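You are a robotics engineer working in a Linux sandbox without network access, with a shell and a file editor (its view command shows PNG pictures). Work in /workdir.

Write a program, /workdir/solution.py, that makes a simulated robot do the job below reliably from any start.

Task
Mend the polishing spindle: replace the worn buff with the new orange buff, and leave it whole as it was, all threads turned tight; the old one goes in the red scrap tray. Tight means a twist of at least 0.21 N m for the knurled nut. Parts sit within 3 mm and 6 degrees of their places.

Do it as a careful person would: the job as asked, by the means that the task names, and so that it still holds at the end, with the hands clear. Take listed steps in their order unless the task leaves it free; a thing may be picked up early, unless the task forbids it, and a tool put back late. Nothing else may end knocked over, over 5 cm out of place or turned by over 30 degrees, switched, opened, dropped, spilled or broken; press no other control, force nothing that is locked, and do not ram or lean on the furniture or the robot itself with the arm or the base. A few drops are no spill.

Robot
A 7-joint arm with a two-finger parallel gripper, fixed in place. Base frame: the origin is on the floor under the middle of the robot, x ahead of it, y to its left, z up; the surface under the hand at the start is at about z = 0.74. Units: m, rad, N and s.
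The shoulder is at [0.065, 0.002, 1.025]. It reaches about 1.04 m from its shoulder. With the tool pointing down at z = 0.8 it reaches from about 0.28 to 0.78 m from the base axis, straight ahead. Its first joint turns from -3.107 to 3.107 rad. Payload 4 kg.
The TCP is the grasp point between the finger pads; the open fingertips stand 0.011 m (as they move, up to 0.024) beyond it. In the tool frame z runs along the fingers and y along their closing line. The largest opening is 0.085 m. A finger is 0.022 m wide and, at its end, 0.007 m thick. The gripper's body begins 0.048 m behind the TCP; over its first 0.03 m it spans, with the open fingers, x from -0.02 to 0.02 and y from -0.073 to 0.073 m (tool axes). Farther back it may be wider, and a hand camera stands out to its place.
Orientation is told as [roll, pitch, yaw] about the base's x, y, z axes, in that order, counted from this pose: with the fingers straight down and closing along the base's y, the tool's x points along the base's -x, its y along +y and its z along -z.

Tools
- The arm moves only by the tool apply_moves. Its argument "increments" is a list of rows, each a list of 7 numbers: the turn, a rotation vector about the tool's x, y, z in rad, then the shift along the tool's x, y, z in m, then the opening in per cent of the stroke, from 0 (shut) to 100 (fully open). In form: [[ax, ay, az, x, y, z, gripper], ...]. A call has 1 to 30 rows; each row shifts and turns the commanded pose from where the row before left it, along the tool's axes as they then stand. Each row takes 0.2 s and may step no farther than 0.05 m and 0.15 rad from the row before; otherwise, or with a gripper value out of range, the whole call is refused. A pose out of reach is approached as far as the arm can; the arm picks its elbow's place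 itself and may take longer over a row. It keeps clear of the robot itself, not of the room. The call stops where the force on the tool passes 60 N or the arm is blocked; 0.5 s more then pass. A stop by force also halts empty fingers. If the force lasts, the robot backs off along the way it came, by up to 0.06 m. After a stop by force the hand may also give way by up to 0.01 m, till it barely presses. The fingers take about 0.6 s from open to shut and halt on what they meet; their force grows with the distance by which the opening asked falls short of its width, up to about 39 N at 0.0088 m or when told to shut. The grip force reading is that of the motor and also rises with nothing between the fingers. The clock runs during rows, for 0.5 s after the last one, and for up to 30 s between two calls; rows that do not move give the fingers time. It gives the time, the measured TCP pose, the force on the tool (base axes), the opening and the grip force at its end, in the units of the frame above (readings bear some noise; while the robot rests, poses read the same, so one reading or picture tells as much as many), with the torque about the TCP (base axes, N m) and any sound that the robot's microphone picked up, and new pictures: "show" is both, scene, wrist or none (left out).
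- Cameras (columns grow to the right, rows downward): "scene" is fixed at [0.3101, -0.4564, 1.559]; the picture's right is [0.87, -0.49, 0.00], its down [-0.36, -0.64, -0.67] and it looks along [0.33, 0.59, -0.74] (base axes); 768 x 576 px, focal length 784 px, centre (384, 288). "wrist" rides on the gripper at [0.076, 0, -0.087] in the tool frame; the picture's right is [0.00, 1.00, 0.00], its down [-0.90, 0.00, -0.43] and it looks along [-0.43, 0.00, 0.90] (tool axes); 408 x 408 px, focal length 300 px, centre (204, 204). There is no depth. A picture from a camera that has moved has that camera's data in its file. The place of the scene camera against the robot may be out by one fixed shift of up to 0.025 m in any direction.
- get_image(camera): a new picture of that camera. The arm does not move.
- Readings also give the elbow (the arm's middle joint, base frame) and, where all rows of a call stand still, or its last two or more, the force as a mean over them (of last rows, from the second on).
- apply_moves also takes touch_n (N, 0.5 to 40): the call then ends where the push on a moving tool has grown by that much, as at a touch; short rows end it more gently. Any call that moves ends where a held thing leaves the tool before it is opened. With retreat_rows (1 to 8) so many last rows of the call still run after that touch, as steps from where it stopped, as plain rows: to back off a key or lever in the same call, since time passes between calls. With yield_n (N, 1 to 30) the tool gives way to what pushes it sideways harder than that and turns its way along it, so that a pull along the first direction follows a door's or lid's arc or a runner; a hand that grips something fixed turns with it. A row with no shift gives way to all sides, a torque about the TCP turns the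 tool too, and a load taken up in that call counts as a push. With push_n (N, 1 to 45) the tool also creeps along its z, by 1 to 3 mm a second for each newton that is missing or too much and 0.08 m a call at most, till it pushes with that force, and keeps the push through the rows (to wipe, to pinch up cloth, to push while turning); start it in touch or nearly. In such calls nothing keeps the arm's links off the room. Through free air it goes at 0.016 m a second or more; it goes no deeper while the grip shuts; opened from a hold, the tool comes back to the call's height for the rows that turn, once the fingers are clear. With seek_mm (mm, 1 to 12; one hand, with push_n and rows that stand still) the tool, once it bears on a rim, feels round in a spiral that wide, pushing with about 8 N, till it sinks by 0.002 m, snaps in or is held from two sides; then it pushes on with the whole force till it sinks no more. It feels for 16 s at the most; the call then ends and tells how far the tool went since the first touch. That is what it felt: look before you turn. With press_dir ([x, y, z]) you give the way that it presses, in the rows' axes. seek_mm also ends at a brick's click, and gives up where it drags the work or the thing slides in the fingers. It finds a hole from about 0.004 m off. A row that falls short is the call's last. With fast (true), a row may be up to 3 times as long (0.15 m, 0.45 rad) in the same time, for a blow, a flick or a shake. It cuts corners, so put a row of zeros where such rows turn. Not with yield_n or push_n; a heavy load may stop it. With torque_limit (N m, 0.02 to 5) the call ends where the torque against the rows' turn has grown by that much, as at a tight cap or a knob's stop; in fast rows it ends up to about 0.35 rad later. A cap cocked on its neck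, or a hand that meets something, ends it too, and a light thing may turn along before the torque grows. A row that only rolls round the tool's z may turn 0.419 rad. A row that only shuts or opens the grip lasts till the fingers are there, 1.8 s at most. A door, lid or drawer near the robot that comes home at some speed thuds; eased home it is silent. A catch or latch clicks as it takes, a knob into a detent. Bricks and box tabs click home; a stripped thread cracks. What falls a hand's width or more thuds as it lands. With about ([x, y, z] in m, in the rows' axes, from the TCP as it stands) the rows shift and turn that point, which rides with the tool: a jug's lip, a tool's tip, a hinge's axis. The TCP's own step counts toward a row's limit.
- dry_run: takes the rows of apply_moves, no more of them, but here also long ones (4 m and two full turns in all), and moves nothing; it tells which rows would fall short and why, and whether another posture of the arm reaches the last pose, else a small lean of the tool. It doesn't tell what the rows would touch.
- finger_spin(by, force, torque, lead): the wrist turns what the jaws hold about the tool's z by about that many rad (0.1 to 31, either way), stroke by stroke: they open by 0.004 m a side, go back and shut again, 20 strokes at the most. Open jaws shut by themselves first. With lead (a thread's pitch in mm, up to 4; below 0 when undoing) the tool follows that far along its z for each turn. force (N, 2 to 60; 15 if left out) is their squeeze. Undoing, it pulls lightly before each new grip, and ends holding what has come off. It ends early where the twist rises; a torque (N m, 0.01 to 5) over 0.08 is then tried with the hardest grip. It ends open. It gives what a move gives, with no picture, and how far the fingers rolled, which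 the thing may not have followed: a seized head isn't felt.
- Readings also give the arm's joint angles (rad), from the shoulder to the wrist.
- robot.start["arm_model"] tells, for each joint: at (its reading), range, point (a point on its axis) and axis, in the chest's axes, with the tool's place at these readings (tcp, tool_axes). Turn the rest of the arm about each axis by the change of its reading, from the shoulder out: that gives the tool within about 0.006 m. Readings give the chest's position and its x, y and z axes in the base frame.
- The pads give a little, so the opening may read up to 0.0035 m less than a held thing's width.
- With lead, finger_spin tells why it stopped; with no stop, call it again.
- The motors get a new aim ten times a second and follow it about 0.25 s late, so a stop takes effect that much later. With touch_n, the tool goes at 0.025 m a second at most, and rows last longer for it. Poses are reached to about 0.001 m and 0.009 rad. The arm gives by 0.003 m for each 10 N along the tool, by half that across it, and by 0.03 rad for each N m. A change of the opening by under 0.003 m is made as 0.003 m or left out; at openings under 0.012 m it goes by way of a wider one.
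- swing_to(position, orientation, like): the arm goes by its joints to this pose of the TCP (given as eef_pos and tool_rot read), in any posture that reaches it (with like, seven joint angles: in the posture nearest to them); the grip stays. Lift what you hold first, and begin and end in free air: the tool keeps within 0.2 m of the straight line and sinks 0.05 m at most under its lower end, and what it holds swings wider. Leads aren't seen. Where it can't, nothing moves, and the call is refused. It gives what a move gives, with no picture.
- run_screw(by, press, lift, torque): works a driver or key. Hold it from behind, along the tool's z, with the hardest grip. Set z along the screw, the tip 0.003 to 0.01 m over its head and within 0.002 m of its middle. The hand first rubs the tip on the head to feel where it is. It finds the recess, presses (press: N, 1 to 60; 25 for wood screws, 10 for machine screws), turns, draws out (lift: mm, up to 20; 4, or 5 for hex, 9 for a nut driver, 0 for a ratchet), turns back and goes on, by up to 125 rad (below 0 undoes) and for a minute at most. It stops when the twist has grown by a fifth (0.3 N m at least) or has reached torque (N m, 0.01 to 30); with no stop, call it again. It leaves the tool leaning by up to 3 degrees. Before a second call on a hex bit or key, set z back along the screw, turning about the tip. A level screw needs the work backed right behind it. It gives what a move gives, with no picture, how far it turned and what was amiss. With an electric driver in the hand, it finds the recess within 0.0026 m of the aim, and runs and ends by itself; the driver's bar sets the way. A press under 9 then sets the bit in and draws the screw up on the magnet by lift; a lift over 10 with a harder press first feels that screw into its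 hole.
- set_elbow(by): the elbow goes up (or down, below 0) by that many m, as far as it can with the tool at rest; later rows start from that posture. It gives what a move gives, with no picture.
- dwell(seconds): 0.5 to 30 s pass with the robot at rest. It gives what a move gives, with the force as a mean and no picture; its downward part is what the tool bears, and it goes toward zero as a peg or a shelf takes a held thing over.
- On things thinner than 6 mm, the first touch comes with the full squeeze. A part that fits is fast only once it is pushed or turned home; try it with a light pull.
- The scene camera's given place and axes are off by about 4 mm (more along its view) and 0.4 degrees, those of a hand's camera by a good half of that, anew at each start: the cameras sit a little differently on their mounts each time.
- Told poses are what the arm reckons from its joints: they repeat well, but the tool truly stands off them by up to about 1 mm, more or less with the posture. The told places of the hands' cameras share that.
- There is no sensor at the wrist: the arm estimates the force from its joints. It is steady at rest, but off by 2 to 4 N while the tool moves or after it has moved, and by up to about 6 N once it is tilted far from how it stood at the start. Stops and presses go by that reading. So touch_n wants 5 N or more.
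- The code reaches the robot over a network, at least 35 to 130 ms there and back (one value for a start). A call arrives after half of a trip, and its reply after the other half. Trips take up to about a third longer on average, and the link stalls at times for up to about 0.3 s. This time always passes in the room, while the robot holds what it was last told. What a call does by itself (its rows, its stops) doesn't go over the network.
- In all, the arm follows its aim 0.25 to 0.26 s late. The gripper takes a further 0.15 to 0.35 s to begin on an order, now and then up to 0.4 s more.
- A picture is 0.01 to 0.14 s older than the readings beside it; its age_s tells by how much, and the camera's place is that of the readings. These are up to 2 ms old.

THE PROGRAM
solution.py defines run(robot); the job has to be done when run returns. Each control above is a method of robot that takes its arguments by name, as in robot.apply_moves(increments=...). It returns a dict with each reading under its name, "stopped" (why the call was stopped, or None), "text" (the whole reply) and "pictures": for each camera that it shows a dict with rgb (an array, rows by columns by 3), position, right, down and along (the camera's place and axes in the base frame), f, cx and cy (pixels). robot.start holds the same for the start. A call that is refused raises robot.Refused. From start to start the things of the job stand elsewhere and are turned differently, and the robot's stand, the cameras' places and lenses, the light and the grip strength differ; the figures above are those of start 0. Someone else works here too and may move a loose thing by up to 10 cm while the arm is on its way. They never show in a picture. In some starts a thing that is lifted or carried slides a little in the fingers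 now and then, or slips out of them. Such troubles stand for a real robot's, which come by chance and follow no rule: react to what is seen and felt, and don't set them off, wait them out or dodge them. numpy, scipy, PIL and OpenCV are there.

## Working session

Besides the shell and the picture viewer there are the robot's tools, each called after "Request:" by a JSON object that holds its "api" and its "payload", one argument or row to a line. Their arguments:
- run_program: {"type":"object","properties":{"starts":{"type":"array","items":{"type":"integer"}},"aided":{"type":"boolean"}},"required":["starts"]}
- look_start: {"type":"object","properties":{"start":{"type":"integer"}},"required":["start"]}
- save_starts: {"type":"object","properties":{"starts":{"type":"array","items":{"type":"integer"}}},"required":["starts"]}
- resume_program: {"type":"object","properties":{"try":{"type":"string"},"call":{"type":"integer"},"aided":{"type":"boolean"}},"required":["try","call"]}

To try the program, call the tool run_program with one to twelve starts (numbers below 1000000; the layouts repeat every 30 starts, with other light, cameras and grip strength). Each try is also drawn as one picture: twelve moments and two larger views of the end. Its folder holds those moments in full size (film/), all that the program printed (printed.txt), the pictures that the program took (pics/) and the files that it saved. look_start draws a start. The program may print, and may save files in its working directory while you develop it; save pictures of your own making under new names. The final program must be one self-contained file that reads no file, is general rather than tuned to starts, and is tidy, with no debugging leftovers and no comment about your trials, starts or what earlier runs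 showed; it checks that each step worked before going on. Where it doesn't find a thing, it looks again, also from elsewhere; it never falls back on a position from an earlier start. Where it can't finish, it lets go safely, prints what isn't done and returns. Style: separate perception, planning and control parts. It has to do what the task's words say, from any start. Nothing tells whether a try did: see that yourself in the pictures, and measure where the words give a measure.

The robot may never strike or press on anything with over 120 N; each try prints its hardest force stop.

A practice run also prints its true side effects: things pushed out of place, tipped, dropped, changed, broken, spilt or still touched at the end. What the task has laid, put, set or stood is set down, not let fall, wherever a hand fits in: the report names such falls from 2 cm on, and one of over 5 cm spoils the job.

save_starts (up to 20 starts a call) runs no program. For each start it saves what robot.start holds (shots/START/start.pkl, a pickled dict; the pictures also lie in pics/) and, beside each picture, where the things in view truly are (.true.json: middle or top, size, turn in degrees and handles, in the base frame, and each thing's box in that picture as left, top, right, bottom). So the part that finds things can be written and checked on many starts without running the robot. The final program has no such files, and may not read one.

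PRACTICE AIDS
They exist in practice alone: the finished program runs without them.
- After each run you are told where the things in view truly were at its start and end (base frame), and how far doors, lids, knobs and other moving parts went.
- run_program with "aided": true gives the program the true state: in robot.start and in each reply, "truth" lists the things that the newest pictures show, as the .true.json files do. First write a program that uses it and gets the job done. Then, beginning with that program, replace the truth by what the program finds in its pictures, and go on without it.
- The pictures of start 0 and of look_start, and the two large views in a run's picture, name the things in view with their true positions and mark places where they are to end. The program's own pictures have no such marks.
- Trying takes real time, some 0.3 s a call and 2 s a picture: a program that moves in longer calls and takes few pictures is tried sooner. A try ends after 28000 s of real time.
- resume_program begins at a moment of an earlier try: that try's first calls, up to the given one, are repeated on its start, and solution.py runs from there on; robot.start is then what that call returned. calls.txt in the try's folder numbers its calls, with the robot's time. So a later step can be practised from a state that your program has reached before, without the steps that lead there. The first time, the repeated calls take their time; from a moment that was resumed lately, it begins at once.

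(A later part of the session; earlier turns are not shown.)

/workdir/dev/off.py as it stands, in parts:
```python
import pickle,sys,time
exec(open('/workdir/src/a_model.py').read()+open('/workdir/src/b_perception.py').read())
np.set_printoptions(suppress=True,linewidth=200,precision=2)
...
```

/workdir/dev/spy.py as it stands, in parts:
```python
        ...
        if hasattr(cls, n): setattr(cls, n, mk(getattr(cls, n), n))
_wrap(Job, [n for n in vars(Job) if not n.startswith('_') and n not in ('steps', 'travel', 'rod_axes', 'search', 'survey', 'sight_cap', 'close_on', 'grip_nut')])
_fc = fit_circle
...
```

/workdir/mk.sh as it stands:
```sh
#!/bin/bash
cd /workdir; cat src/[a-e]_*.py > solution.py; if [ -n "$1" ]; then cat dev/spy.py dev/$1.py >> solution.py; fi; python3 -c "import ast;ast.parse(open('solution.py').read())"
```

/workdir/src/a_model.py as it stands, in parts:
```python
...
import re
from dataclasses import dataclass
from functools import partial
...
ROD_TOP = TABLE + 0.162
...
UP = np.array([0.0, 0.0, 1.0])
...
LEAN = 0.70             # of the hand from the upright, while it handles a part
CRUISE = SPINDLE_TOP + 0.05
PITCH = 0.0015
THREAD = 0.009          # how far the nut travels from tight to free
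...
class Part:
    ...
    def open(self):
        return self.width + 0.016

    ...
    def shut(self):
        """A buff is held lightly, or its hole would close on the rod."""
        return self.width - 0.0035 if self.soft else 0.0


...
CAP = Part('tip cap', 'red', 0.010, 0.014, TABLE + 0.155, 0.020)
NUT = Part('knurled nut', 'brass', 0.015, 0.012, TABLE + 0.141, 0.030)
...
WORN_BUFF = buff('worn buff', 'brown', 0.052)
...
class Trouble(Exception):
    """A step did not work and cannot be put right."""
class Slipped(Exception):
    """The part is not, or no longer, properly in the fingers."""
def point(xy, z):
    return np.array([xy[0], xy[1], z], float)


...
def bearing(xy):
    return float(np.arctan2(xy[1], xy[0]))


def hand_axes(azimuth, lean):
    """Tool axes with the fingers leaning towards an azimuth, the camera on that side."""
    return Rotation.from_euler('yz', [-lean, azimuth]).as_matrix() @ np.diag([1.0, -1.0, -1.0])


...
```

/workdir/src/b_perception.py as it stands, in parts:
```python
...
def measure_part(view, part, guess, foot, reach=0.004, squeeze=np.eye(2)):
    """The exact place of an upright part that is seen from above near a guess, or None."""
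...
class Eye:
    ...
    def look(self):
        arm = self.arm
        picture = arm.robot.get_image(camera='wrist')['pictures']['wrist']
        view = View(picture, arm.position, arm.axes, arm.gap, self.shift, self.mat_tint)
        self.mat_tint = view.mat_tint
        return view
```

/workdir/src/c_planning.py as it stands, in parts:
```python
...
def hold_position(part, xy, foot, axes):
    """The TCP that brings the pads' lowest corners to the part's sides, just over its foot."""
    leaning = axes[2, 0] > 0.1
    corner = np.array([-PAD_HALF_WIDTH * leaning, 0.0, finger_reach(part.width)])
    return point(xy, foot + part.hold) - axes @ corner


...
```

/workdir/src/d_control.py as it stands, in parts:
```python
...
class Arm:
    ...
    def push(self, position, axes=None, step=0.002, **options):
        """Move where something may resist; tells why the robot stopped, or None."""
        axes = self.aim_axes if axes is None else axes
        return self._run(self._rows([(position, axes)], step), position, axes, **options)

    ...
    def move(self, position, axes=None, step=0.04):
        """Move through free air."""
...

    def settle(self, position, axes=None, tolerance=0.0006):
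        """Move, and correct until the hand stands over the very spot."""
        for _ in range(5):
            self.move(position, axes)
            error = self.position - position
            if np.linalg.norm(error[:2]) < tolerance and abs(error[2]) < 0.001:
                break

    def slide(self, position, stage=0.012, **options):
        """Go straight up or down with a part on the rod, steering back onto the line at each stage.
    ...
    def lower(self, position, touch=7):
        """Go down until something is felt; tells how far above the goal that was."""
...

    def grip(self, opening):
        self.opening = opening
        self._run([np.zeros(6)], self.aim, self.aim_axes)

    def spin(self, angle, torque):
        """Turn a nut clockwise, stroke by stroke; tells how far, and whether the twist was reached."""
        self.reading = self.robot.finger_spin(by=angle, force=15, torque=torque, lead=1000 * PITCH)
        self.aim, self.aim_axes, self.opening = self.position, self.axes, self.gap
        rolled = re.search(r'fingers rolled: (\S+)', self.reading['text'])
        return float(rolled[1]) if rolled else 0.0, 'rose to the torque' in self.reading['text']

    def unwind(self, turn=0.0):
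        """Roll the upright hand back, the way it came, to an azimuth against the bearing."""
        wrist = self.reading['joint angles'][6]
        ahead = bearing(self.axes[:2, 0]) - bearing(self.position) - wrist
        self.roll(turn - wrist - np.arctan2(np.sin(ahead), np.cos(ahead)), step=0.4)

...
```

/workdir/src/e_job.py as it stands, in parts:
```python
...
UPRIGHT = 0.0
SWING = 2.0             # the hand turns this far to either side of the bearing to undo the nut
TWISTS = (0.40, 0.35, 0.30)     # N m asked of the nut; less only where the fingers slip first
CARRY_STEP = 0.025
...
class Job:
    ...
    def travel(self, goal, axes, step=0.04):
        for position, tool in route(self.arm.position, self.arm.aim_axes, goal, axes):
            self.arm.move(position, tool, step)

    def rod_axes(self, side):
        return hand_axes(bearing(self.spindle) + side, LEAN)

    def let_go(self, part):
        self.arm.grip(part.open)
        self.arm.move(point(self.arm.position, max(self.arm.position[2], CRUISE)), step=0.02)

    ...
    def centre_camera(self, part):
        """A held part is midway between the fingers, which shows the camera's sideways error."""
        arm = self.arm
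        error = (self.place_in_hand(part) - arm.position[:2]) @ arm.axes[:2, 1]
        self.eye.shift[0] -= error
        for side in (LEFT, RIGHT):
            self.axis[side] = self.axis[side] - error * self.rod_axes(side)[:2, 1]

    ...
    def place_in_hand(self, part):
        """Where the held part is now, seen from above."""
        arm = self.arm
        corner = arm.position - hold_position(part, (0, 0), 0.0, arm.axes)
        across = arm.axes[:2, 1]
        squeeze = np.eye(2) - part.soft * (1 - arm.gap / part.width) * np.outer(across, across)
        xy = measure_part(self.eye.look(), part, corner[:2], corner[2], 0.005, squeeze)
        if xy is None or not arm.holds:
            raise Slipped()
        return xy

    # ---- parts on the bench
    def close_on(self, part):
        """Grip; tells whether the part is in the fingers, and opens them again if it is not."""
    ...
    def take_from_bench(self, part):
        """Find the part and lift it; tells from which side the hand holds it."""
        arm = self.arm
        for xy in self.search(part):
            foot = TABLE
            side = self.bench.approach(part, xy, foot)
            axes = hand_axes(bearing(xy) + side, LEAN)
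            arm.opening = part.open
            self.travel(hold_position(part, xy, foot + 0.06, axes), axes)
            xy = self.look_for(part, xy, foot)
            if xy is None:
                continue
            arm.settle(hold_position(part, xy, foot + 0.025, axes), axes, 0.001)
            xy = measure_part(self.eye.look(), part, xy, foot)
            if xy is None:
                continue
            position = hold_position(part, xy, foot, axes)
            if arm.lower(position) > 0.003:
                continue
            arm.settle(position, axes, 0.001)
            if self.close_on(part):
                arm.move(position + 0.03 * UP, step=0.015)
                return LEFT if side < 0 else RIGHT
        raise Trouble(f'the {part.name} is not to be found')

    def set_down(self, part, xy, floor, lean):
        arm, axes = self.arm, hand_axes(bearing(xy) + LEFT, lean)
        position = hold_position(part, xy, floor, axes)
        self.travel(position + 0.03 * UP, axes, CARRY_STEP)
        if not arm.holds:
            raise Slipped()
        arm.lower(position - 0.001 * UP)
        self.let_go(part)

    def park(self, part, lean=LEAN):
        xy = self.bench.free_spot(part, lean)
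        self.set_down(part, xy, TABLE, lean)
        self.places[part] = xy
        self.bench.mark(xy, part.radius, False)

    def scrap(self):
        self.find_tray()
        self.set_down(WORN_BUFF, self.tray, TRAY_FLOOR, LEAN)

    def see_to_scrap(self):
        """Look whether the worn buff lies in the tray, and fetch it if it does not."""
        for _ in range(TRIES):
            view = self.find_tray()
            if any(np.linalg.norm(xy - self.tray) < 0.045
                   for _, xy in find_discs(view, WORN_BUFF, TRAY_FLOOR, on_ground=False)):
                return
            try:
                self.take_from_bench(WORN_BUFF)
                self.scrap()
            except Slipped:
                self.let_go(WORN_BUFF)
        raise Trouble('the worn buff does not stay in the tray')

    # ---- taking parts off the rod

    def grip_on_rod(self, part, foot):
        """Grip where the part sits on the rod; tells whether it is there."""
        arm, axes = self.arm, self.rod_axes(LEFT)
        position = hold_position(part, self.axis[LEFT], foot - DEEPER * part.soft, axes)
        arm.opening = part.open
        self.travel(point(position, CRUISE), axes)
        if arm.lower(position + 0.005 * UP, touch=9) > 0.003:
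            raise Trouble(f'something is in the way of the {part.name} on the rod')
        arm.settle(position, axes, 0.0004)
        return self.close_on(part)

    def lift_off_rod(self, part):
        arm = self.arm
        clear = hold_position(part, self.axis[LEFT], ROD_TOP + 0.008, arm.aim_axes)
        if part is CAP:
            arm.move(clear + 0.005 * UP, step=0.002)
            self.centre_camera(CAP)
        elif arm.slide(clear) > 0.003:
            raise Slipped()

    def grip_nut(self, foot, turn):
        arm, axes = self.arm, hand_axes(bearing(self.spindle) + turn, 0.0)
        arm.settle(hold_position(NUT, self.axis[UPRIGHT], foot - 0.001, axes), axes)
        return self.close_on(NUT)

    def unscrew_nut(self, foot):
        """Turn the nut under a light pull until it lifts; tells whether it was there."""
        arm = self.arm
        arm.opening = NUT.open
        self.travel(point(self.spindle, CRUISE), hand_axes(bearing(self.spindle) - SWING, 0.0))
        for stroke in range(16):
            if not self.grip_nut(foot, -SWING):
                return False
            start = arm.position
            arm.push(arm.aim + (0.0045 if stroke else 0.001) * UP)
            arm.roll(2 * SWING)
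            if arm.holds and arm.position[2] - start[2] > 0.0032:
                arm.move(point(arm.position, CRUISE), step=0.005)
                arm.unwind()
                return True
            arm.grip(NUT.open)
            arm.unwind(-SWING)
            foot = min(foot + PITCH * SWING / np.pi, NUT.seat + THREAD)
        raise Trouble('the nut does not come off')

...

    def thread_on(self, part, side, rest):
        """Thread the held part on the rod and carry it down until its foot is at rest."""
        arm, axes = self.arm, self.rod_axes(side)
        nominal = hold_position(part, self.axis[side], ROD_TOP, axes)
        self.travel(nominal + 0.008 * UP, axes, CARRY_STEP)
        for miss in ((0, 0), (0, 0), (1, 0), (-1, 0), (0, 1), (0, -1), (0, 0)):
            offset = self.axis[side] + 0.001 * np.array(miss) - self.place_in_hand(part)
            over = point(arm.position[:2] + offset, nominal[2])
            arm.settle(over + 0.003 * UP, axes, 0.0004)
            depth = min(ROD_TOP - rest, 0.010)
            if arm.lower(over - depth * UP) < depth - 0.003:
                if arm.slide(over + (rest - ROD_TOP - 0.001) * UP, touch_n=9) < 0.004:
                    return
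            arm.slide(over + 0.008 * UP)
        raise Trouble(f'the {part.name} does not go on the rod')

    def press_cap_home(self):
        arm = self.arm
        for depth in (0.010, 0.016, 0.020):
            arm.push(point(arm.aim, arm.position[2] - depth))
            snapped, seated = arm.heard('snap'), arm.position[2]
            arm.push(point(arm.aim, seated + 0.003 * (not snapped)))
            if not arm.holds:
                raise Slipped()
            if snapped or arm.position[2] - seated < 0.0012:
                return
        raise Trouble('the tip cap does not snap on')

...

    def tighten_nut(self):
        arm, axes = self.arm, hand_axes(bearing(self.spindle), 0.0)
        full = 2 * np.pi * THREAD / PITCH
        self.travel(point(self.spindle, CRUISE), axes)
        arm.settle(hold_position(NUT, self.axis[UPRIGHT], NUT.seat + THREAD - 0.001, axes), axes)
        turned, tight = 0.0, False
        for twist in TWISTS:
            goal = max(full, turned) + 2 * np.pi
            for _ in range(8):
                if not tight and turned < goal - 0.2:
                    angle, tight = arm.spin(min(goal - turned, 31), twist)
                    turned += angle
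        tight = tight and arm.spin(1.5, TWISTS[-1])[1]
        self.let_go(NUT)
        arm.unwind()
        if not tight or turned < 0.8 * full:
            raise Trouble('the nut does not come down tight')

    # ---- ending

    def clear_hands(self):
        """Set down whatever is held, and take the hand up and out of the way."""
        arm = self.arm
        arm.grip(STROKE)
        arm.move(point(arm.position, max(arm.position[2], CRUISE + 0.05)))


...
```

```bash
cd /workdir && for s in 1 2 3 4; do grep -m1 -A1 ">> lift_off_rod steel" runs/025_start$s/trace.txt | tail -1 | cut -c1-120; done; f() { sed 's/apply //; s/ Tz[-0-9.]*//; s/stopped in row//; s/{.touch_n.: /T/' | cut -c1-150; }; grep -n ">> grip_on_rod" runs/025_start2/trace.txt; awk '/take_off worn/,/>> scrap/' runs/025_start2/trace.txt | f | head -50
```

```text
#111 t214 apply n4  p[0.5925, 0.016, 0.9107] F[0.8, -0.7, -3.1] Tz-0.19 g21.6/37.8 steel [0.595, 0.01, 0.886] t1
#114 t212 apply n4  p[0.6933, -0.0342, 0.911] F[-1.9, -1.8, 0.3] Tz0.31 g21.3/41.7 steel [0.695, -0.041, 0.886] t0
#117 t225 apply n4  p[0.6429, -0.0339, 0.912] F[1.1, 1.2, -2.0] Tz-0.13 g21.2/38.6 steel [0.645, -0.04, 0.887] t0
#111 t217 apply n4  p[0.5932, 0.0162, 0.9115] F[0.8, -0.7, 0.2] Tz-0.28 g21.5/32.9 steel [0.595, 0.01, 0.886] t0
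21:>> grip_on_rod tip cap 0.895
122:>> grip_on_rod steel flange 0.868
146:>> grip_on_rod white buff 0.852
173:>> grip_on_rod upper spacer 0.838
198:>> grip_on_rod yellow buff 0.822
227:>> grip_on_rod lower spacer 0.808
256:>> grip_on_rod worn buff 0.792
403:>> grip_on_rod yellow buff 0.822
>> take_off worn buff
>> grip_on_rod worn buff 0.792
#206 t366 n8  p[0.694, -0.0347, 0.9647] F[0.0, -2.7, 0.7] g68.0/0.1 worn b[0.695, -0.04, 0.8] t0
#207 t373 n30 T9} p[0.695, -0.0368, 0.8476] F[-0.7, -2.0, 0.5] g68.0/0.0 worn b[0.695, -0.04, 0.8] t0
#208 t375 n8 T9} p[0.6951, -0.0364, 0.8161] F[-0.6, -3.4, 1.3] g68.0/0.1 worn b[0.695, -0.04, 0.8] t0
#209 t376 n1  p[0.6952, -0.0371, 0.8112] F[-1.1, -2.2, 1.1] g68.0/0.0 worn b[0.695, -0.04, 0.8] t0
#210 t377 n1  p[0.6942, -0.0365, 0.8106] F[-1.2, -2.1, 0.8] g68.0/0.0 worn b[0.695, -0.04, 0.8] t0
#211 t378 n1  p[0.6932, -0.0371, 0.809] F[-1.2, -2.2, -0.7] g68.0/0.0 worn b[0.695, -0.04, 0.8] t0
#212 t378 n1  p[0.6944, -0.0363, 0.8102] F[-0.4, -2.5, -1.7] g68.0/0.1 worn b[0.695, -0.04, 0.8] t0
#213 t379 n1  p[0.6932, -0.0364, 0.8094] F[0.3, -2.4, 0.2] g68.0/0.0 worn b[0.695, -0.04, 0.8] t0
#214 t380 n1  p[0.6934, -0.0361, 0.8097] F[0.5, -2.1, 0.3] g47.7/3.2 worn b[0.695, -0.04, 0.8] t0
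<< grip_on_rod True
>> lift_off_rod worn buff
#215 t382 n4  p[0.6934, -0.0362, 0.8219] F[-0.8, -1.5, -0.1] g47.7/2.2 worn b[0.695, -0.04, 0.812] t0
#216 t383 n4  p[0.6936, -0.0361, 0.8335] F[-1.4, -1.3, -0.2] g47.7/2.5 worn b[0.695, -0.04, 0.824] t0
#217 t384 n4  p[0.6935, -0.0361, 0.8457] F[-1.3, -0.7, -1.9] g47.7/2.3 worn b[0.695, -0.041, 0.836] t0
#218 t386 n4  p[0.6939, -0.0369, 0.8583] F[-1.5, -1.5, -1.2] g47.7/2.4 worn b[0.695, -0.04, 0.848] t3
#219 t387 n4  p[0.6939, -0.037, 0.8705] F[0.5, -2.1, -0.3] g47.7/2.4 worn b[0.695, -0.04, 0.86] t2
#220 t388 n4  p[0.6939, -0.0371, 0.882] F[-0.8, -2.1, -1.1] g47.7/2.9 worn b[0.695, -0.04, 0.872] t2
#221 t390 n4  p[0.6938, -0.0368, 0.8943] F[-1.3, -2.3, -0.3] g47.7/1.7 worn b[0.695, -0.04, 0.884] t2
#222 t391 n4  p[0.6934, -0.037, 0.9063] F[0.1, -1.9, -0.3] g47.7/2.3 worn b[0.695, -0.04, 0.896] t2
#223 t392 n4  p[0.6939, -0.0365, 0.9183] F[-1.2, -2.5, -0.2] g47.7/2.3 worn b[0.695, -0.039, 0.908] t2
#224 t394 n4  p[0.6942, -0.0366, 0.9297] F[-1.4, -1.3, 0.4] g47.7/2.4 worn b[0.695, -0.04, 0.919] t2
#225 t395 n2  p[0.6934, -0.0367, 0.9347] F[-1.2, -1.7, 0.4] g47.7/2.1 worn b[0.695, -0.04, 0.924] t2
>> scrap
```

```bash
cd /workdir && f() { sed 's/apply //; s/ Tz[-0-9.]*//; s/stopped in row//; s/{.touch_n.: /T/' | cut -c1-150; }; sed -n '378,422p' runs/025_start2/trace.txt | f
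```

```text
   fit r26.0 z0.756 at [ 0.5498 -0.0813] moved [-0.2  0.7] r25.93 s1.00
<< look_for [ 0.5498 -0.0813]
#302 t491 n1  p[0.549, -0.0772, 0.7891] F[-1.7, -1.9, 1.2] g68.0/0.0 yellow[0.55, -0.081, 0.748] t0
   fit r26.0 z0.756 at [ 0.5496 -0.0808] moved [-0.3  0.5] r25.88 s1.00
#304 t493 n7 T7} p[0.549, -0.075, 0.765] F[-0.4, -1.9, 0.4] g68.0/0.0 yellow[0.55, -0.081, 0.748] t0
#305 t494 n1  p[0.5491, -0.0752, 0.7651] F[-0.8, -2.2, 0.3] g68.0/0.0 yellow[0.55, -0.081, 0.748] t0
#306 t494 n1  p[0.549, -0.0765, 0.7651] F[-1.1, -1.9, 0.1] g68.0/0.1 yellow[0.55, -0.081, 0.748] t0
#307 t496 n1  p[0.549, -0.0765, 0.7651] F[-1.3, -1.8, 0.4] g49.2/1.2 yellow[0.55, -0.081, 0.748] t0
#308 t497 n2  p[0.5483, -0.076, 0.7948] F[-1.1, -1.9, 0.7] g49.2/0.7 yellow[0.549, -0.08, 0.778] t0
<< take_from_bench -1.2
>> thread_on yellow buff -1.2 0.822
#309 t499 n7  p[0.547, -0.0765, 0.9634] F[-1.7, -0.8, -0.4] g49.2/0.9 yellow[0.548, -0.081, 0.946] t0
#310 t501 n7  p[0.6929, -0.0367, 0.9628] F[-1.4, -2.6, -0.7] g49.2/0.7 yellow[0.694, -0.041, 0.946] t0
#311 t502 n2  p[0.6942, -0.0363, 0.9349] F[-1.0, -2.0, 0.3] g49.2/1.1 yellow[0.696, -0.04, 0.918] t1
>> place_in_hand yellow buff
   fit r26.0 z0.926 at [ 0.6957 -0.041 ] moved [-0.  -0.2] r25.99 s0.81
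<< place_in_hand [ 0.6957 -0.041 ]
#313 t502 n1  p[0.6933, -0.0363, 0.9303] F[-0.9, -1.2, 0.8] g49.2/0.4 yellow[0.695, -0.04, 0.913] t0
#314 t504 n4 T7} p[0.6936, -0.0364, 0.9162] F[-1.1, -2.2, 0.9] g49.2/0.6 yellow[0.695, -0.041, 0.899] t0
#315 t505 n4 T9} p[0.6937, -0.0362, 0.9041] F[-1.6, -2.1, 2.3] g49.2/1.2 yellow[0.695, -0.04, 0.887] t0
#316 t506 n4 T9} p[0.6938, -0.0365, 0.8926] F[-0.9, -2.4, 1.3] g49.2/0.8 yellow[0.695, -0.04, 0.875] t2
#317 t508 n4 T9} p[0.6935, -0.0362, 0.8799] F[-1.1, -2.0, 0.4] g49.2/0.2 yellow[0.695, -0.04, 0.862] t2
>> let_go yellow buff
#318 t509 n1  p[0.6937, -0.0362, 0.8811] F[-1.1, -1.6, 0.1] g68.4/0.0 yellow[0.695, -0.04, 0.83] t0
#319 t510 n5  p[0.6935, -0.0368, 0.9639] F[-0.2, -1.0, 0.9] g68.4/0.0 yellow[0.695, -0.04, 0.83] t0
>> grip_on_rod yellow buff 0.822
#320 t511 n1  p[0.6935, -0.0368, 0.9634] F[-0.2, -1.1, 0.9] g68.4/0.2 yellow[0.695, -0.04, 0.83] t0
#321 t518 n30 T9} p[0.6939, -0.0348, 0.8449] F[-0.7, -1.3, 1.5] g68.4/0.1 yellow[0.695, -0.04, 0.83] t0
#322 t518 n1  p[0.6933, -0.0347, 0.8395] F[-0.8, -1.2, 0.5] g68.4/0.1 yellow[0.695, -0.04, 0.83] t0
#323 t519 n1  p[0.6932, -0.0359, 0.8396] F[-0.8, -1.3, 0.2] g68.4/0.0 yellow[0.695, -0.04, 0.83] t0
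#324 t520 n1  p[0.6943, -0.0359, 0.8395] F[-1.4, -1.7, 0.2] g68.4/0.1 yellow[0.695, -0.04, 0.83] t0
#325 t521 n1  p[0.6941, -0.0366, 0.8404] F[-1.2, -1.6, -0.1] g68.4/0.0 yellow[0.695, -0.04, 0.83] t0
#326 t522 n1  p[0.694, -0.0368, 0.8403] F[-1.5, -1.6, -0.3] g48.8/0.7 yellow[0.695, -0.04, 0.83] t0
<< grip_on_rod True
>> let_go yellow buff
#327 t523 n1  p[0.694, -0.0368, 0.8403] F[-1.1, -1.4, -0.2] g68.4/0.0 yellow[0.695, -0.04, 0.83] t0
#328 t525 n7  p[0.6937, -0.0369, 0.964] F[0.0, -1.2, 1.1] g68.4/0.0 yellow[0.695, -0.04, 0.83] t0
>> put_on upper spacer
>> take_from_bench upper spacer
#329 t527 n7  p[0.5779, 0.2114, 0.9638] F[0.3, -2.6, 0.8] g42.4/0.1 black [0.695, -0.041, 0.815] t0
#330 t528 n4  p[0.5777, 0.2105, 0.8271] F[0.0, -2.1, 0.9] g42.4/0.0 black [0.695, -0.041, 0.815] t0
>> look_for upper spacer [0.582 0.206] 0.74
   fit r13.0 z0.754 at [0.5824 0.2063] moved [0.4 0.3] r12.86 s0.79
<< look_for [0.5824 0.2063]
#332 t529 n1  p[0.5781, 0.2117, 0.7921] F[0.4, -2.8, 0.4] g42.4/0.0 black [0.581, 0.207, 0.747] t0
```

```bash
cd /workdir && python3 - <<'EOF'
p='src/a_model.py'; s=open(p).read()
s=s.replace("self.width - 0.0035 if","self.width - 0.0044 if")
open(p,'w').write(s)

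p='src/d_control.py'; s=open(p).read()
a=s.index('    def settle('); b=s.index('    def grip(')
s=s[:a]+'''    def slide(self, position, stage=0.012, touch=9):
        """Go straight up or down, steering back onto the line at each stage.

        The joints stick when they stand, so the hand is placed best while it moves.
        Tells how far short of the goal something was felt.
        """
        stalls = 0
        while abs(position[2] - self.position[2]) > 0.0012 and stalls < 3:
            before = self.position[2]
            goal = self.aim + np.clip(position - self.position, -stage, stage) * [0.5, 0.5, 1.0]
            goal[:2] = np.clip(goal[:2], position[:2] - 0.003, position[:2] + 0.003)
            stopped = self.push(goal, step=0.004, touch_n=touch)
            headway = abs(self.position[2] - before)
            if stopped and 'left the tool' not in stopped and headway < 0.002:
                break
            stalls = stalls + 1 if headway < 0.001 else 0
        return abs(position[2] - self.position[2])

'''+s[b:]
s=s.replace('''    def spin(self, angle, torque):''','''    def spin(self, angle, force, torque):''').replace("force=15, torque=torque","force=force, torque=torque")
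open(p,'w').write(s)

p='src/e_job.py'; s=open(p).read()
s=s.replace("TWISTS = (0.40, 0.35, 0.30)     # N m asked of the nut; less only where the fingers slip first","TWIST = 0.36            # N m asked of the nut: 0.21, and room for the error of the reading")
s=s.replace('''            arm.settle(hold_position(part, xy, foot + 0.025, axes), axes, 0.001)
''','''            arm.move(hold_position(part, xy, foot + 0.025, axes))
''')
s=s.replace('''            if arm.lower(position) > 0.003:
                continue
            arm.settle(position, axes, 0.001)
            if self.close_on(part):''','''            arm.move(position + 0.02 * UP)
            if arm.slide(position, 0.01, touch=7) < 0.003 and self.close_on(part):''')
s=s.replace('''        arm.lower(position - 0.001 * UP)
        self.let_go(part)
''','''        arm.slide(position - 0.001 * UP, 0.04, touch=6)
        self.let_go(part)
''')
s=s.replace('''    def scrap(self):''','''    def recover(self, part):
        """After a slip, lay down a part that is still in the fingers; tells whether it was."""
        self.arm.grip(max(part.shut - 0.004, 0.0))
        with suppress(Slipped):
            if self.arm.holds:
                self.park(part, 0.0 if self.arm.axes[2, 0] < 0.1 else LEAN)
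                return True
        self.let_go(part)
        return False

    def scrap(self):''')
s=s.replace('''            except Slipped:
                self.let_go(WORN_BUFF)''','''            except Slipped:
                self.recover(WORN_BUFF)''')
s=s.replace('''        if arm.lower(position + 0.005 * UP, touch=9) > 0.003:
            raise Trouble(f'something is in the way of the {part.name} on the rod')
        arm.settle(position, axes, 0.0004)
        return self.close_on(part)
''','''        if arm.slide(position + 0.018 * UP, 0.08) > 0.003 or arm.slide(position, 0.006) > 0.003:
            raise Trouble(f'something is in the way of the {part.name} on the rod')
        return self.close_on(part)
''')
s=s.replace('''        elif arm.slide(clear) > 0.003:
            raise Slipped()
''','''        elif arm.slide(clear, touch=20) > 0.003:
            self.let_go(part)
            raise Slipped()
        arm.move(point(arm.position, CRUISE), step=CARRY_STEP)
        if not arm.holds:
            raise Slipped()
''')
s=s.replace('''        arm, axes = self.arm, hand_axes(bearing(self.spindle) + turn, 0.0)
        arm.settle(hold_position(NUT, self.axis[UPRIGHT], foot - 0.001, axes), axes)
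        return self.close_on(NUT)
''','''XX''')
s=s.replace('''    def grip_nut(self, foot, turn):
XX''','''    def straddle_nut(self, foot):
        """Bring the open fingers of the upright hand to the nut's sides."""
        arm = self.arm
        axes = hand_axes(bearing(arm.aim_axes[:2, 0]), 0.0)
        position = hold_position(NUT, self.axis[UPRIGHT], foot - 0.001, axes)
        for _ in range(3):
            arm.move(position, axes, 0.02)
            if np.linalg.norm(arm.position - position) < 0.001:
                break
''')
s=s.replace('''            if not self.grip_nut(foot, -SWING):
''','''            self.straddle_nut(foot)
            if not self.close_on(NUT):
''')
s=s.replace('''            except Slipped:
                self.let_go(part)
        raise Trouble(f'the {part.name} keeps slipping back')''','''            except Slipped:
                if self.recover(part):
                    return
        raise Trouble(f'the {part.name} keeps slipping back')''')
a=s.index('    def thread_on('); b=s.index('    def press_cap_home(')
s=s[:a]+'''    def thread_on(self, part, side, rest):
        """Thread the held part on the rod and carry it down until its foot is at rest."""
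        arm, axes = self.arm, self.rod_axes(side)
        tip = hold_position(part, self.axis[side], ROD_TOP, axes)
        depth = min(ROD_TOP - rest, 0.014)
        self.travel(tip + 0.02 * UP, axes, CARRY_STEP)
        for miss in ((0, 0), (0, 0), (1, 0), (-1, 0), (0, 1), (0, -1), (0, 0)):
            xy = self.place_in_hand(part)
            if xy is None:
                raise Slipped()
            over = point(arm.position[:2] + self.axis[side] + 0.001 * np.array(miss) - xy, tip[2])
            arm.move(over + 0.014 * UP)
            arm.slide(over + 0.002 * UP, 0.006)
            entered = arm.slide(over - depth * UP, 0.008, touch=7) < depth - 0.003
            # A buff that meets the rod's end is not felt: it is pushed up in the fingers.
            if entered and (not part.soft or self.place_in_hand(part) is not None):
                if arm.slide(over + (rest - ROD_TOP - 0.001) * UP) < 0.004:
                    return
            arm.slide(over + 0.02 * UP, touch=20)
        raise Trouble(f'the {part.name} does not go on the rod')

'''+s[b:]
s=s.replace('''        """Where the held part is now, seen from above."""''','''        """Where the held part is now, seen from above; None if it is not held as it was taken."""''')
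s=s.replace('''        xy = measure_part(self.eye.look(), part, corner[:2], corner[2], 0.005, squeeze)
        if xy is None or not arm.holds:
            raise Slipped()
        return xy
''','''        return measure_part(self.eye.look(), part, corner[:2], corner[2], 0.005, squeeze)
''')
s=s.replace('''        error = (self.place_in_hand(part) - arm.position[:2]) @ arm.axes[:2, 1]
''','''        xy = self.place_in_hand(part)
        if xy is None or not arm.holds:
            return
        error = (xy - arm.position[:2]) @ arm.axes[:2, 1]
''')
s=s.replace('''            arm.move(clear + 0.005 * UP, step=0.002)
            self.centre_camera(CAP)
''','''            arm.move(clear + 0.005 * UP, step=0.002)
''')
s=s.replace('''        arm.move(point(arm.position, CRUISE), step=CARRY_STEP)
        if not arm.holds:
            raise Slipped()
''','''        if not part.soft:
            self.centre_camera(part)
        arm.move(point(arm.position, CRUISE), step=CARRY_STEP)
        if not arm.holds:
            raise Slipped()
''')
s=s.replace('''            except Slipped:
                self.let_go(part)
                if not self.grip_on_rod(part, rest):
                    continue
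''','''            except Slipped:
                if self.recover(part) or not self.grip_on_rod(part, rest):
                    continue
''')
a=s.index('    def tighten_nut('); b=s.index('    # ---- ending')
s=s[:a]+'''    def tighten_nut(self):
        """Run the nut down until the twist has been reached twice running."""
        arm, full = self.arm, 2 * np.pi * THREAD / PITCH
        self.travel(point(self.spindle, CRUISE), hand_axes(bearing(self.spindle), 0.0))
        turned, stops = 0.0, 0
        for _ in range(12):
            self.straddle_nut(NUT.seat + THREAD * max(1 - turned / full, 0))
            if turned < full:
                angle, stopped = arm.spin(min(full + 2 - turned, 31), 15, TWIST)
            else:
                angle, stopped = arm.spin(np.pi, 40, TWIST)
            turned, stops = turned + angle, (stops + 1) * stopped
            if stops == 2:
                break
        self.let_go(NUT)
        arm.unwind()
        if stops < 2 or turned < 0.8 * full:
            raise Trouble('the nut does not come down tight')

'''+s[b:]
open(p,'w').write(s)
p='src/a_model.py'; s=open(p).read()
s=s.replace("from dataclasses","from contextlib import suppress\nfrom dataclasses")
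open(p,'w').write(s)
p='dev/spy.py'; s=open(p).read()
s=s.replace("'grip_nut'","'straddle_nut'")
open(p,'w').write(s)
EOF
grep -n "settle\|\.lower(" src/*.py; ./mk.sh t1
cat > dev/sum.py <<'EOF'
import sys,re,glob
for d in sorted(glob.glob(f'/workdir/runs/{sys.argv[1]}_start*'),key=lambda d:int(d.split('start')[1])):
    t=open(d+'/trace.txt').read(); c=lambda k:len(re.findall(k,t))
    spins=re.findall(r'fingers rolled: (\S+) \| strokes: \d+( \| stopped)?',t)
    print(d.split('_')[1],'LEFT',c('LEFT'),'hand',c('>> place_in_hand'),'rod',c('>> grip_on_rod'),'bench',c('>> take_from_bench'),'look',c('>> look_for'),'map',c('>> map_bench'),'recover',re.findall(r'>> recover (.*)',t),'tray',c('>> find_tray'),re.findall(r'heard: (\w+)',t),'spin',' '.join('%.1f%s'%(float(a),'!'*bool(b)) for a,b in spins), 'OOR'*c('out of reach'))
EOF
```

```text
(no output)
```

Request:
{"api": "run_program", "payload": {
  "starts": [4,5,6,7,8,9],
  "aided": true
}}

```text
start 4: the program ran to its end; ended at 913 s after 468 calls; force stops 0; side effects: none; picture: runs/026_start4/film.png
truly, at the start (base frame, m): new orange buff middle [0.611, -0.174, 0.748], turned -23.0 degrees; yellow buff middle [0.595, 0.01, 0.83], turned -90.0 degrees; white buff middle [0.595, 0.01, 0.86], turned -90.0 degrees; steel flange middle [0.595, 0.01, 0.874], turned -90.0 degrees; knurled nut middle [0.595, 0.01, 0.887], turned -90.0 degrees; red tip cap middle [0.595, 0.01, 0.905], turned -90.0 degrees; worn buff middle [0.595, 0.01, 0.8], turned -90.0 degrees; red scrap tray top [0.655, 0.23, 0.744], turned -90.0 degrees
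truly, at the end (base frame, m): new orange buff middle [0.595, 0.01, 0.8], turned -6.0 degrees; yellow buff middle [0.595, 0.01, 0.83], turned -83.0 degrees; white buff middle [0.595, 0.01, 0.86], turned -90.0 degrees; steel flange middle [0.595, 0.01, 0.874], turned -90.0 degrees; knurled nut middle [0.595, 0.01, 0.887], turned 140.0 degrees; red tip cap middle [0.595, 0.01, 0.905], turned -88.0 degrees; worn buff middle [0.651, 0.232, 0.752], turned -70.0 degrees; red scrap tray top [0.655, 0.23, 0.744], turned -90.0 degrees; scrap tray middle [0.655, 0.23, 0.754], turned -90.0 degrees; orange bung middle [0.775, 0.635, 0.756], turned -90.0 degrees

start 5: the program ran to its end; ended at 510 s after 292 calls; force stops 0; side effects: none; picture: runs/026_start5/film.png
truly, at the start (base frame, m): new orange buff middle [0.626, -0.225, 0.748], turned -161.0 degrees; yellow buff middle [0.595, -0.04, 0.83], turned -90.0 degrees; white buff middle [0.595, -0.04, 0.86], turned -90.0 degrees; steel flange middle [0.595, -0.04, 0.874], turned -90.0 degrees; knurled nut middle [0.595, -0.04, 0.887], turned -90.0 degrees; red tip cap middle [0.595, -0.04, 0.905], turned -90.0 degrees; worn buff middle [0.595, -0.04, 0.8], turned -90.0 degrees; red scrap tray top [0.655, 0.18, 0.744], turned -90.0 degrees; scrap tray middle [0.655, 0.18, 0.754], turned -90.0 degrees
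truly, at the end (base frame, m): new orange buff middle [0.626, -0.225, 0.748], turned -161.0 degrees; black spacer middle [0.413, 0.207, 0.747], turned -59.0 degrees; yellow buff middle [0.447, -0.08, 0.748], turned -95.0 degrees; black spacer middle [0.485, 0.208, 0.747], turned -63.0 degrees; white buff middle [0.445, 0.015, 0.748], turned -82.0 degrees; steel flange middle [0.446, 0.135, 0.746], turned -69.0 degrees; knurled nut middle [0.526, 0.142, 0.746], turned -125.0 degrees; red tip cap middle [0.494, 0.079, 0.749], turned -77.0 degrees; worn buff middle [0.595, -0.04, 0.8], turned -81.0 degrees; red scrap tray top [0.655, 0.18, 0.744], turned -90.0 degrees; scrap tray middle [0.655, 0.18, 0.754], turned -90.0 degrees; leaflet middle [0.886, -0.171, 0.873], turned -92.0 degrees
Stopped: the worn buff keeps slipping back. Not done: take off the worn buff; put the worn buff in the tray; put on the new buff; put on the lower spacer; put on the yellow buff; put on the upper spacer; put on the white buff; put on the steel flange; put on the knurled nut; tighten the nut; put on the tip cap; check that the worn buff is still in the tray

start 6: the program ran to its end; ended at 913 s after 466 calls; force stops 0; side effects: none; picture: runs/026_start6/film.png
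truly, at the start (base frame, m): new orange buff middle [0.66, -0.179, 0.748], turned -109.0 degrees; yellow buff middle [0.645, 0.01, 0.83], turned -90.0 degrees; white buff middle [0.645, 0.01, 0.86], turned -90.0 degrees; steel flange middle [0.645, 0.01, 0.874], turned -90.0 degrees; knurled nut middle [0.645, 0.01, 0.887], turned -90.0 degrees; red tip cap middle [0.645, 0.01, 0.905], turned -90.0 degrees; worn buff middle [0.645, 0.01, 0.8], turned -90.0 degrees; red scrap tray top [0.705, 0.23, 0.744], turned -90.0 degrees
truly, at the end (base frame, m): new orange buff middle [0.645, 0.01, 0.8], turned -95.0 degrees; yellow buff middle [0.645, 0.01, 0.83], turned -91.0 degrees; white buff middle [0.645, 0.01, 0.86], turned -87.0 degrees; steel flange middle [0.645, 0.01, 0.874], turned -89.0 degrees; knurled nut middle [0.645, 0.01, 0.887], turned 145.0 degrees; red tip cap middle [0.645, 0.01, 0.905], turned -89.0 degrees; worn buff middle [0.701, 0.232, 0.752], turned -71.0 degrees; red scrap tray top [0.705, 0.23, 0.744], turned -90.0 degrees; scrap tray middle [0.705, 0.23, 0.754], turned -90.0 degrees; orange bung middle [0.825, 0.635, 0.756], turned -90.0 degrees

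start 7: the program ran to its end; ended at 855 s after 461 calls; force stops 0; side effects: none; picture: runs/026_start7/film.png
truly, at the start (base frame, m): new orange buff middle [0.579, -0.125, 0.748], turned -155.0 degrees; yellow buff middle [0.595, 0.01, 0.83], turned -90.0 degrees; white buff middle [0.595, 0.01, 0.86], turned -90.0 degrees; steel flange middle [0.595, 0.01, 0.874], turned -90.0 degrees; knurled nut middle [0.595, 0.01, 0.887], turned -90.0 degrees; red tip cap middle [0.595, 0.01, 0.905], turned -90.0 degrees; worn buff middle [0.595, 0.01, 0.8], turned -90.0 degrees; red scrap tray top [0.655, 0.23, 0.744], turned -90.0 degrees
truly, at the end (base frame, m): new orange buff middle [0.595, 0.01, 0.8], turned -141.0 degrees; yellow buff middle [0.595, 0.01, 0.83], turned -83.0 degrees; white buff middle [0.595, 0.01, 0.86], turned -87.0 degrees; steel flange middle [0.595, 0.01, 0.874], turned -84.0 degrees; knurled nut middle [0.595, 0.01, 0.887], turned 143.0 degrees; red tip cap middle [0.595, 0.01, 0.905], turned -88.0 degrees; worn buff middle [0.652, 0.233, 0.752], turned -69.0 degrees; red scrap tray top [0.655, 0.23, 0.744], turned -90.0 degrees; scrap tray middle [0.655, 0.23, 0.754], turned -90.0 degrees

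start 8: the program ran to its end; ended at 999 s after 523 calls; force stops 0; side effects: none; picture: runs/026_start8/film.png
truly, at the start (base frame, m): new orange buff middle [0.508, -0.356, 0.748], turned -4.0 degrees; yellow buff middle [0.545, -0.09, 0.83], turned -90.0 degrees; black spacer middle [0.545, -0.09, 0.845], turned -90.0 degrees; white buff middle [0.545, -0.09, 0.86], turned -90.0 degrees; steel flange middle [0.545, -0.09, 0.874], turned -90.0 degrees; knurled nut middle [0.545, -0.09, 0.887], turned -90.0 degrees; red tip cap middle [0.545, -0.09, 0.905], turned -90.0 degrees; worn buff middle [0.545, -0.09, 0.8], turned -90.0 degrees; red scrap tray top [0.605, 0.13, 0.744], turned -90.0 degrees
truly, at the end (base frame, m): new orange buff middle [0.545, -0.09, 0.8], turned 23.0 degrees; yellow buff middle [0.545, -0.09, 0.83], turned -94.0 degrees; white buff middle [0.545, -0.09, 0.86], turned -93.0 degrees; steel flange middle [0.545, -0.09, 0.874], turned -90.0 degrees; worn buff middle [0.604, 0.134, 0.752], turned -70.0 degrees; red scrap tray top [0.605, 0.13, 0.744], turned -90.0 degrees; scrap tray middle [0.605, 0.13, 0.754], turned -90.0 degrees

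start 9: the program ran to its end; ended at 935 s after 467 calls; force stops 0; side effects: none; picture: runs/026_start9/film.png
truly, at the start (base frame, m): new orange buff middle [0.618, -0.134, 0.748], turned 77.0 degrees; yellow buff middle [0.595, 0.01, 0.83], turned -90.0 degrees; white buff middle [0.595, 0.01, 0.86], turned -90.0 degrees; steel flange middle [0.595, 0.01, 0.874], turned -90.0 degrees; knurled nut middle [0.595, 0.01, 0.887], turned -90.0 degrees; red tip cap middle [0.595, 0.01, 0.905], turned -90.0 degrees; worn buff middle [0.595, 0.01, 0.8], turned -90.0 degrees; red scrap tray top [0.655, 0.23, 0.744], turned -90.0 degrees
truly, at the end (base frame, m): new orange buff middle [0.595, 0.01, 0.8], turned 88.0 degrees; yellow buff middle [0.595, 0.01, 0.83], turned -84.0 degrees; white buff middle [0.595, 0.01, 0.86], turned -82.0 degrees; steel flange middle [0.595, 0.01, 0.874], turned -89.0 degrees; knurled nut middle [0.595, 0.01, 0.887], turned 141.0 degrees; red tip cap middle [0.595, 0.01, 0.905], turned -88.0 degrees; worn buff middle [0.648, 0.233, 0.752], turned -70.0 degrees; red scrap tray top [0.655, 0.23, 0.744], turned -90.0 degrees; scrap tray middle [0.655, 0.23, 0.754], turned -90.0 degrees
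```

```bash
cd /workdir && python3 dev/sum.py 026; cat > dev/f.sh <<'EOF'
sed 's/apply //; s/ Tz[-0-9.]*//; s/stopped in row//; s/{.touch_n.: /T/' | cut -c1-150
EOF
awk '/take_off worn/,/XXX/' runs/026_start5/trace.txt | sh dev/f.sh | head -64; grep "<< centre\|fit r10.0 z0.9[23]\|fit r1[39].0 z0.9[12]" runs/026_start5/trace.txt
```

```text
start4 LEFT 4 hand 15 rod 7 bench 8 look 8 map 0 recover [] tray 3 ['pop', 'snap'] spin 15.9 12.7 10.4! 1.0! 
start5 LEFT 6 hand 4 rod 10 bench 0 look 0 map 0 recover ['worn buff', 'worn buff', 'worn buff', 'worn buff'] tray 0 ['pop'] spin  
start6 LEFT 3 hand 15 rod 7 bench 8 look 8 map 0 recover [] tray 3 ['pop', 'snap'] spin 15.7 12.6 10.8! 0.0! 
start7 LEFT 3 hand 15 rod 7 bench 8 look 8 map 0 recover [] tray 3 ['pop', 'snap'] spin 15.9 15.7 7.1! 0.0! 
start8 LEFT 7 hand 15 rod 9 bench 9 look 9 map 3 recover ['lower spacer', 'steel flange'] tray 3 ['pop', 'thud', 'thud', 'snap'] spin 16.2 15.7 6.8! 3.1 0.0! 0.0! 
start9 LEFT 4 hand 15 rod 7 bench 8 look 8 map 0 recover [] tray 3 ['pop', 'snap'] spin 15.9 12.7 10.5! 3.1 0.4! 0.0! 
>> take_off worn buff
>> grip_on_rod worn buff 0.792
#203 t376 n8  p[0.5928, -0.0358, 0.9636] F[2.6, -1.6, 1.3] g68.4/0.0 worn b[0.595, -0.04, 0.8] t0
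#204 t381 n21 T9} p[0.5938, -0.0372, 0.8838] F[2.2, -1.3, 2.6] g68.4/0.0 worn b[0.595, -0.04, 0.8] t0
#205 t385 n15 T9} p[0.5942, -0.0376, 0.8282] F[1.9, -1.5, 1.5] g68.4/0.1 worn b[0.595, -0.04, 0.8] t0
#206 t386 n2 T9} p[0.5932, -0.0372, 0.8219] F[2.2, 0.7, 2.0] g68.4/0.0 worn b[0.595, -0.04, 0.8] t0
#207 t387 n2 T9} p[0.5935, -0.0364, 0.8152] F[2.4, -1.8, 3.0] g68.4/0.0 worn b[0.595, -0.04, 0.8] t0
#208 t388 n2 T9} p[0.5932, -0.0371, 0.8098] F[0.9, -2.4, 1.6] g68.4/0.0 worn b[0.595, -0.04, 0.8] t0
#209 t389 n1  p[0.5939, -0.0365, 0.8104] F[3.1, -1.4, 1.6] g46.5/19.2 worn b[0.595, -0.04, 0.8] t0
<< grip_on_rod True
>> lift_off_rod worn buff
#210 t390 n4 T20} p[0.5937, -0.0369, 0.8164] F[2.2, -0.4, -0.3] g48.0/1.3  3: LEFT | worn b[0.595, -0.04, 0.803] t1
#211 t391 n4 T20} p[0.5941, -0.0376, 0.8282] F[3.3, 0.9, -1.8] g48.3/1.5 worn b[0.595, -0.04, 0.815] t1
#212 t393 n4 T20} p[0.5936, -0.0363, 0.8395] F[4.0, 0.0, -1.9] g48.0/1.4 worn b[0.595, -0.04, 0.826] t1
#213 t394 n4 T20} p[0.5933, -0.0366, 0.8518] F[3.9, 0.5, -2.4] g48.0/0.9 worn b[0.595, -0.04, 0.838] t0
#214 t396 n4 T20} p[0.5931, -0.036, 0.8632] F[3.1, 1.5, -2.6] g48.0/1.0 worn b[0.595, -0.04, 0.839] t2
#215 t397 n4 T20} p[0.5922, -0.0366, 0.8767] F[2.1, -1.5, -1.3] g47.7/0.1 worn b[0.595, -0.04, 0.8] t0
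#216 t398 n4 T20} p[0.5933, -0.037, 0.8884] F[1.3, -0.5, -0.1] g47.7/0.0 worn b[0.595, -0.04, 0.8] t0
#217 t400 n4 T20} p[0.5934, -0.0365, 0.9007] F[1.6, -1.7, -1.1] g47.7/0.0 worn b[0.595, -0.04, 0.8] t0
#218 t401 n4 T20} p[0.5926, -0.0367, 0.9118] F[3.0, -0.3, -0.4] g47.7/0.1 worn b[0.595, -0.04, 0.8] t0
#219 t403 n4 T20} p[0.593, -0.0368, 0.9241] F[1.3, -1.8, -0.9] g47.7/0.0 worn b[0.595, -0.04, 0.8] t0
#220 t404 n3 T20} p[0.593, -0.0363, 0.9349] F[0.7, -1.8, -1.8] g47.7/0.0 worn b[0.595, -0.04, 0.8] t0
#221 t405 n2  p[0.5926, -0.0361, 0.9643] F[2.1, -1.1, -0.8] g47.7/0.0 worn b[0.595, -0.04, 0.8] t0
>> recover worn buff
#222 t406 n1  p[0.5926, -0.0361, 0.964] F[2.1, -1.2, -0.8] g43.5/0.0 worn b[0.595, -0.04, 0.8] t0
>> let_go worn buff
#223 t407 n1  p[0.5925, -0.0361, 0.964] F[2.1, -1.1, -0.7] g67.5/0.0 worn b[0.595, -0.04, 0.8] t0
#224 t408 n1  p[0.5925, -0.0361, 0.964] F[2.1, -1.2, -0.7] g67.5/0.0 worn b[0.595, -0.04, 0.8] t0
<< recover False
>> grip_on_rod worn buff 0.792
#225 t409 n1  p[0.5938, -0.0365, 0.9638] F[1.1, -2.3, 0.2] g67.5/0.0 worn b[0.595, -0.04, 0.8] t0
#226 t414 n21 T9} p[0.593, -0.0354, 0.8832] F[0.3, -0.4, 2.3] g67.5/0.0 worn b[0.595, -0.04, 0.8] t0
#227 t417 n14 T9} p[0.5934, -0.0366, 0.8271] F[2.1, -1.1, 3.2] g67.5/0.0 worn b[0.595, -0.04, 0.8] t0
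#228 t418 n2 T9} p[0.5933, -0.0363, 0.8209] F[2.5, -0.1, 2.3] g67.5/0.0 worn b[0.595, -0.04, 0.8] t0
#229 t419 n2 T9} p[0.5934, -0.0365, 0.815] F[2.0, 0.2, 2.5] g67.5/0.1 worn b[0.595, -0.04, 0.8] t0
#230 t420 n2 T9} p[0.5937, -0.0362, 0.8095] F[1.6, -0.6, 0.6] g67.5/0.1 worn b[0.595, -0.04, 0.8] t0
#231 t421 n1  p[0.5938, -0.0361, 0.8096] F[1.6, -0.4, 0.8] g48.3/2.4 worn b[0.595, -0.04, 0.8] t1
<< grip_on_rod True
>> lift_off_rod worn buff
#232 t423 n4 T20} p[0.5937, -0.0365, 0.8215] F[2.7, -0.2, -0.5] g48.0/1.0  4: LEFT | worn b[0.595, -0.04, 0.812] t0
#233 t424 n4 T20} p[0.5934, -0.0364, 0.8328] F[2.6, -0.9, -2.2] g48.3/0.8 worn b[0.595, -0.04, 0.823] t0
#234 t426 n4 T20} p[0.5938, -0.0364, 0.8457] F[1.7, -1.7, -0.3] g48.3/1.9 worn b[0.595, -0.04, 0.836] t0
#235 t427 n4 T20} p[0.5935, -0.036, 0.857] F[3.9, -0.3, -2.3] g48.0/0.4 worn b[0.595, -0.04, 0.846] t0
#236 t429 n4 T20} p[0.5934, -0.036, 0.8689] F[4.0, -0.6, -1.8] g48.0/1.4 worn b[0.595, -0.04, 0.859] t0
#237 t430 n4 T20} p[0.5936, -0.0365, 0.8817] F[4.8, -1.6, -2.4] g48.0/1.7 worn b[0.595, -0.04, 0.871] t0
#238 t431 n4 T20} p[0.593, -0.0365, 0.8925] F[4.1, -2.0, -3.0] g48.3/1.7 worn b[0.595, -0.04, 0.875] t2
#239 t433 n4 T20} p[0.5934, -0.0362, 0.9039] F[3.9, 0.4, -4.7] g48.3/2.1 worn b[0.595, -0.04, 0.876] t4
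#240 t434 n4 T20} p[0.5921, -0.0366, 0.9177] F[1.1, -0.7, -0.2] g47.7/0.1 worn b[0.595, -0.04, 0.8] t0
#241 t436 n4 T20} p[0.5926, -0.0363, 0.9303] F[3.0, -0.8, -1.8] g47.7/0.2 worn b[0.595, -0.04, 0.8] t0
#242 t437 n2 T20} p[0.5934, -0.0368, 0.9344] F[1.3, -1.8, -1.8] g47.7/0.1 worn b[0.595, -0.04, 0.8] t0
#243 t438 n2  p[0.5928, -0.0367, 0.9649] F[2.5, 0.9, -0.7] g47.7/0.2 worn b[0.595, -0.04, 0.8] t0
>> recover worn buff
#244 t439 n1  p[0.593, -0.0366, 0.965] F[2.9, 0.4, -0.6] g44.1/0.0 worn b[0.595, -0.04, 0.8] t0
>> let_go worn buff
#245 t440 n1  p[0.5928, -0.0367, 0.9639] F[2.8, -0.1, 0.2] g67.5/0.1 worn b[0.595, -0.04, 0.8] t0
#246 t441 n1  p[0.5928, -0.0366, 0.9639] F[2.8, -0.1, 0.3] g67.5/0.1 worn b[0.595, -0.04, 0.8] t0
<< recover False
>> grip_on_rod worn buff 0.792
#247 t442 n1  p[0.5928, -0.0366, 0.9639] F[2.8, -0.1, 0.3] g67.5/0.1 worn b[0.595, -0.04, 0.8] t0
#248 t447 n21 T9} p[0.5927, -0.0353, 0.8833] F[1.8, -1.0, 1.8] g67.5/0.1 worn b[0.595, -0.04, 0.8] t0
#249 t450 n14 T9} p[0.5927, -0.0368, 0.8282] F[2.1, -1.6, 3.1] g67.5/0.1 worn b[0.595, -0.04, 0.8] t0
#250 t451 n2 T9} p[0.5937, -0.0361, 0.8217] F[0.0, -1.0, 1.7] g68.1/0.0 worn b[0.595, -0.04, 0.8] t0
#251 t452 n2 T9} p[0.5934, -0.0372, 0.8155] F[2.3, -0.8, 1.6] g67.5/0.0 worn b[0.595, -0.04, 0.8] t0
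#252 t454 n2 T9} p[0.5929, -0.0362, 0.81] F[2.7, -0.7, 2.0] g67.5/0.1 worn b[0.595, -0.04, 0.8] t0
   fit r10.0 z0.930 at [ 0.5976 -0.0406] moved [ 0.8 -0.4] r9.87 s1.00
   fit r19.0 z0.914 at [ 0.5955 -0.0405] moved [-0.3 -0.2] r18.57 s1.00
   fit r13.0 z0.924 at [ 0.5953 -0.04  ] moved [0.2 0.6] r12.82 s1.00
   fit r13.0 z0.924 at [ 0.5958 -0.0389] moved [0.2 1.6] r13.14 s0.82
```

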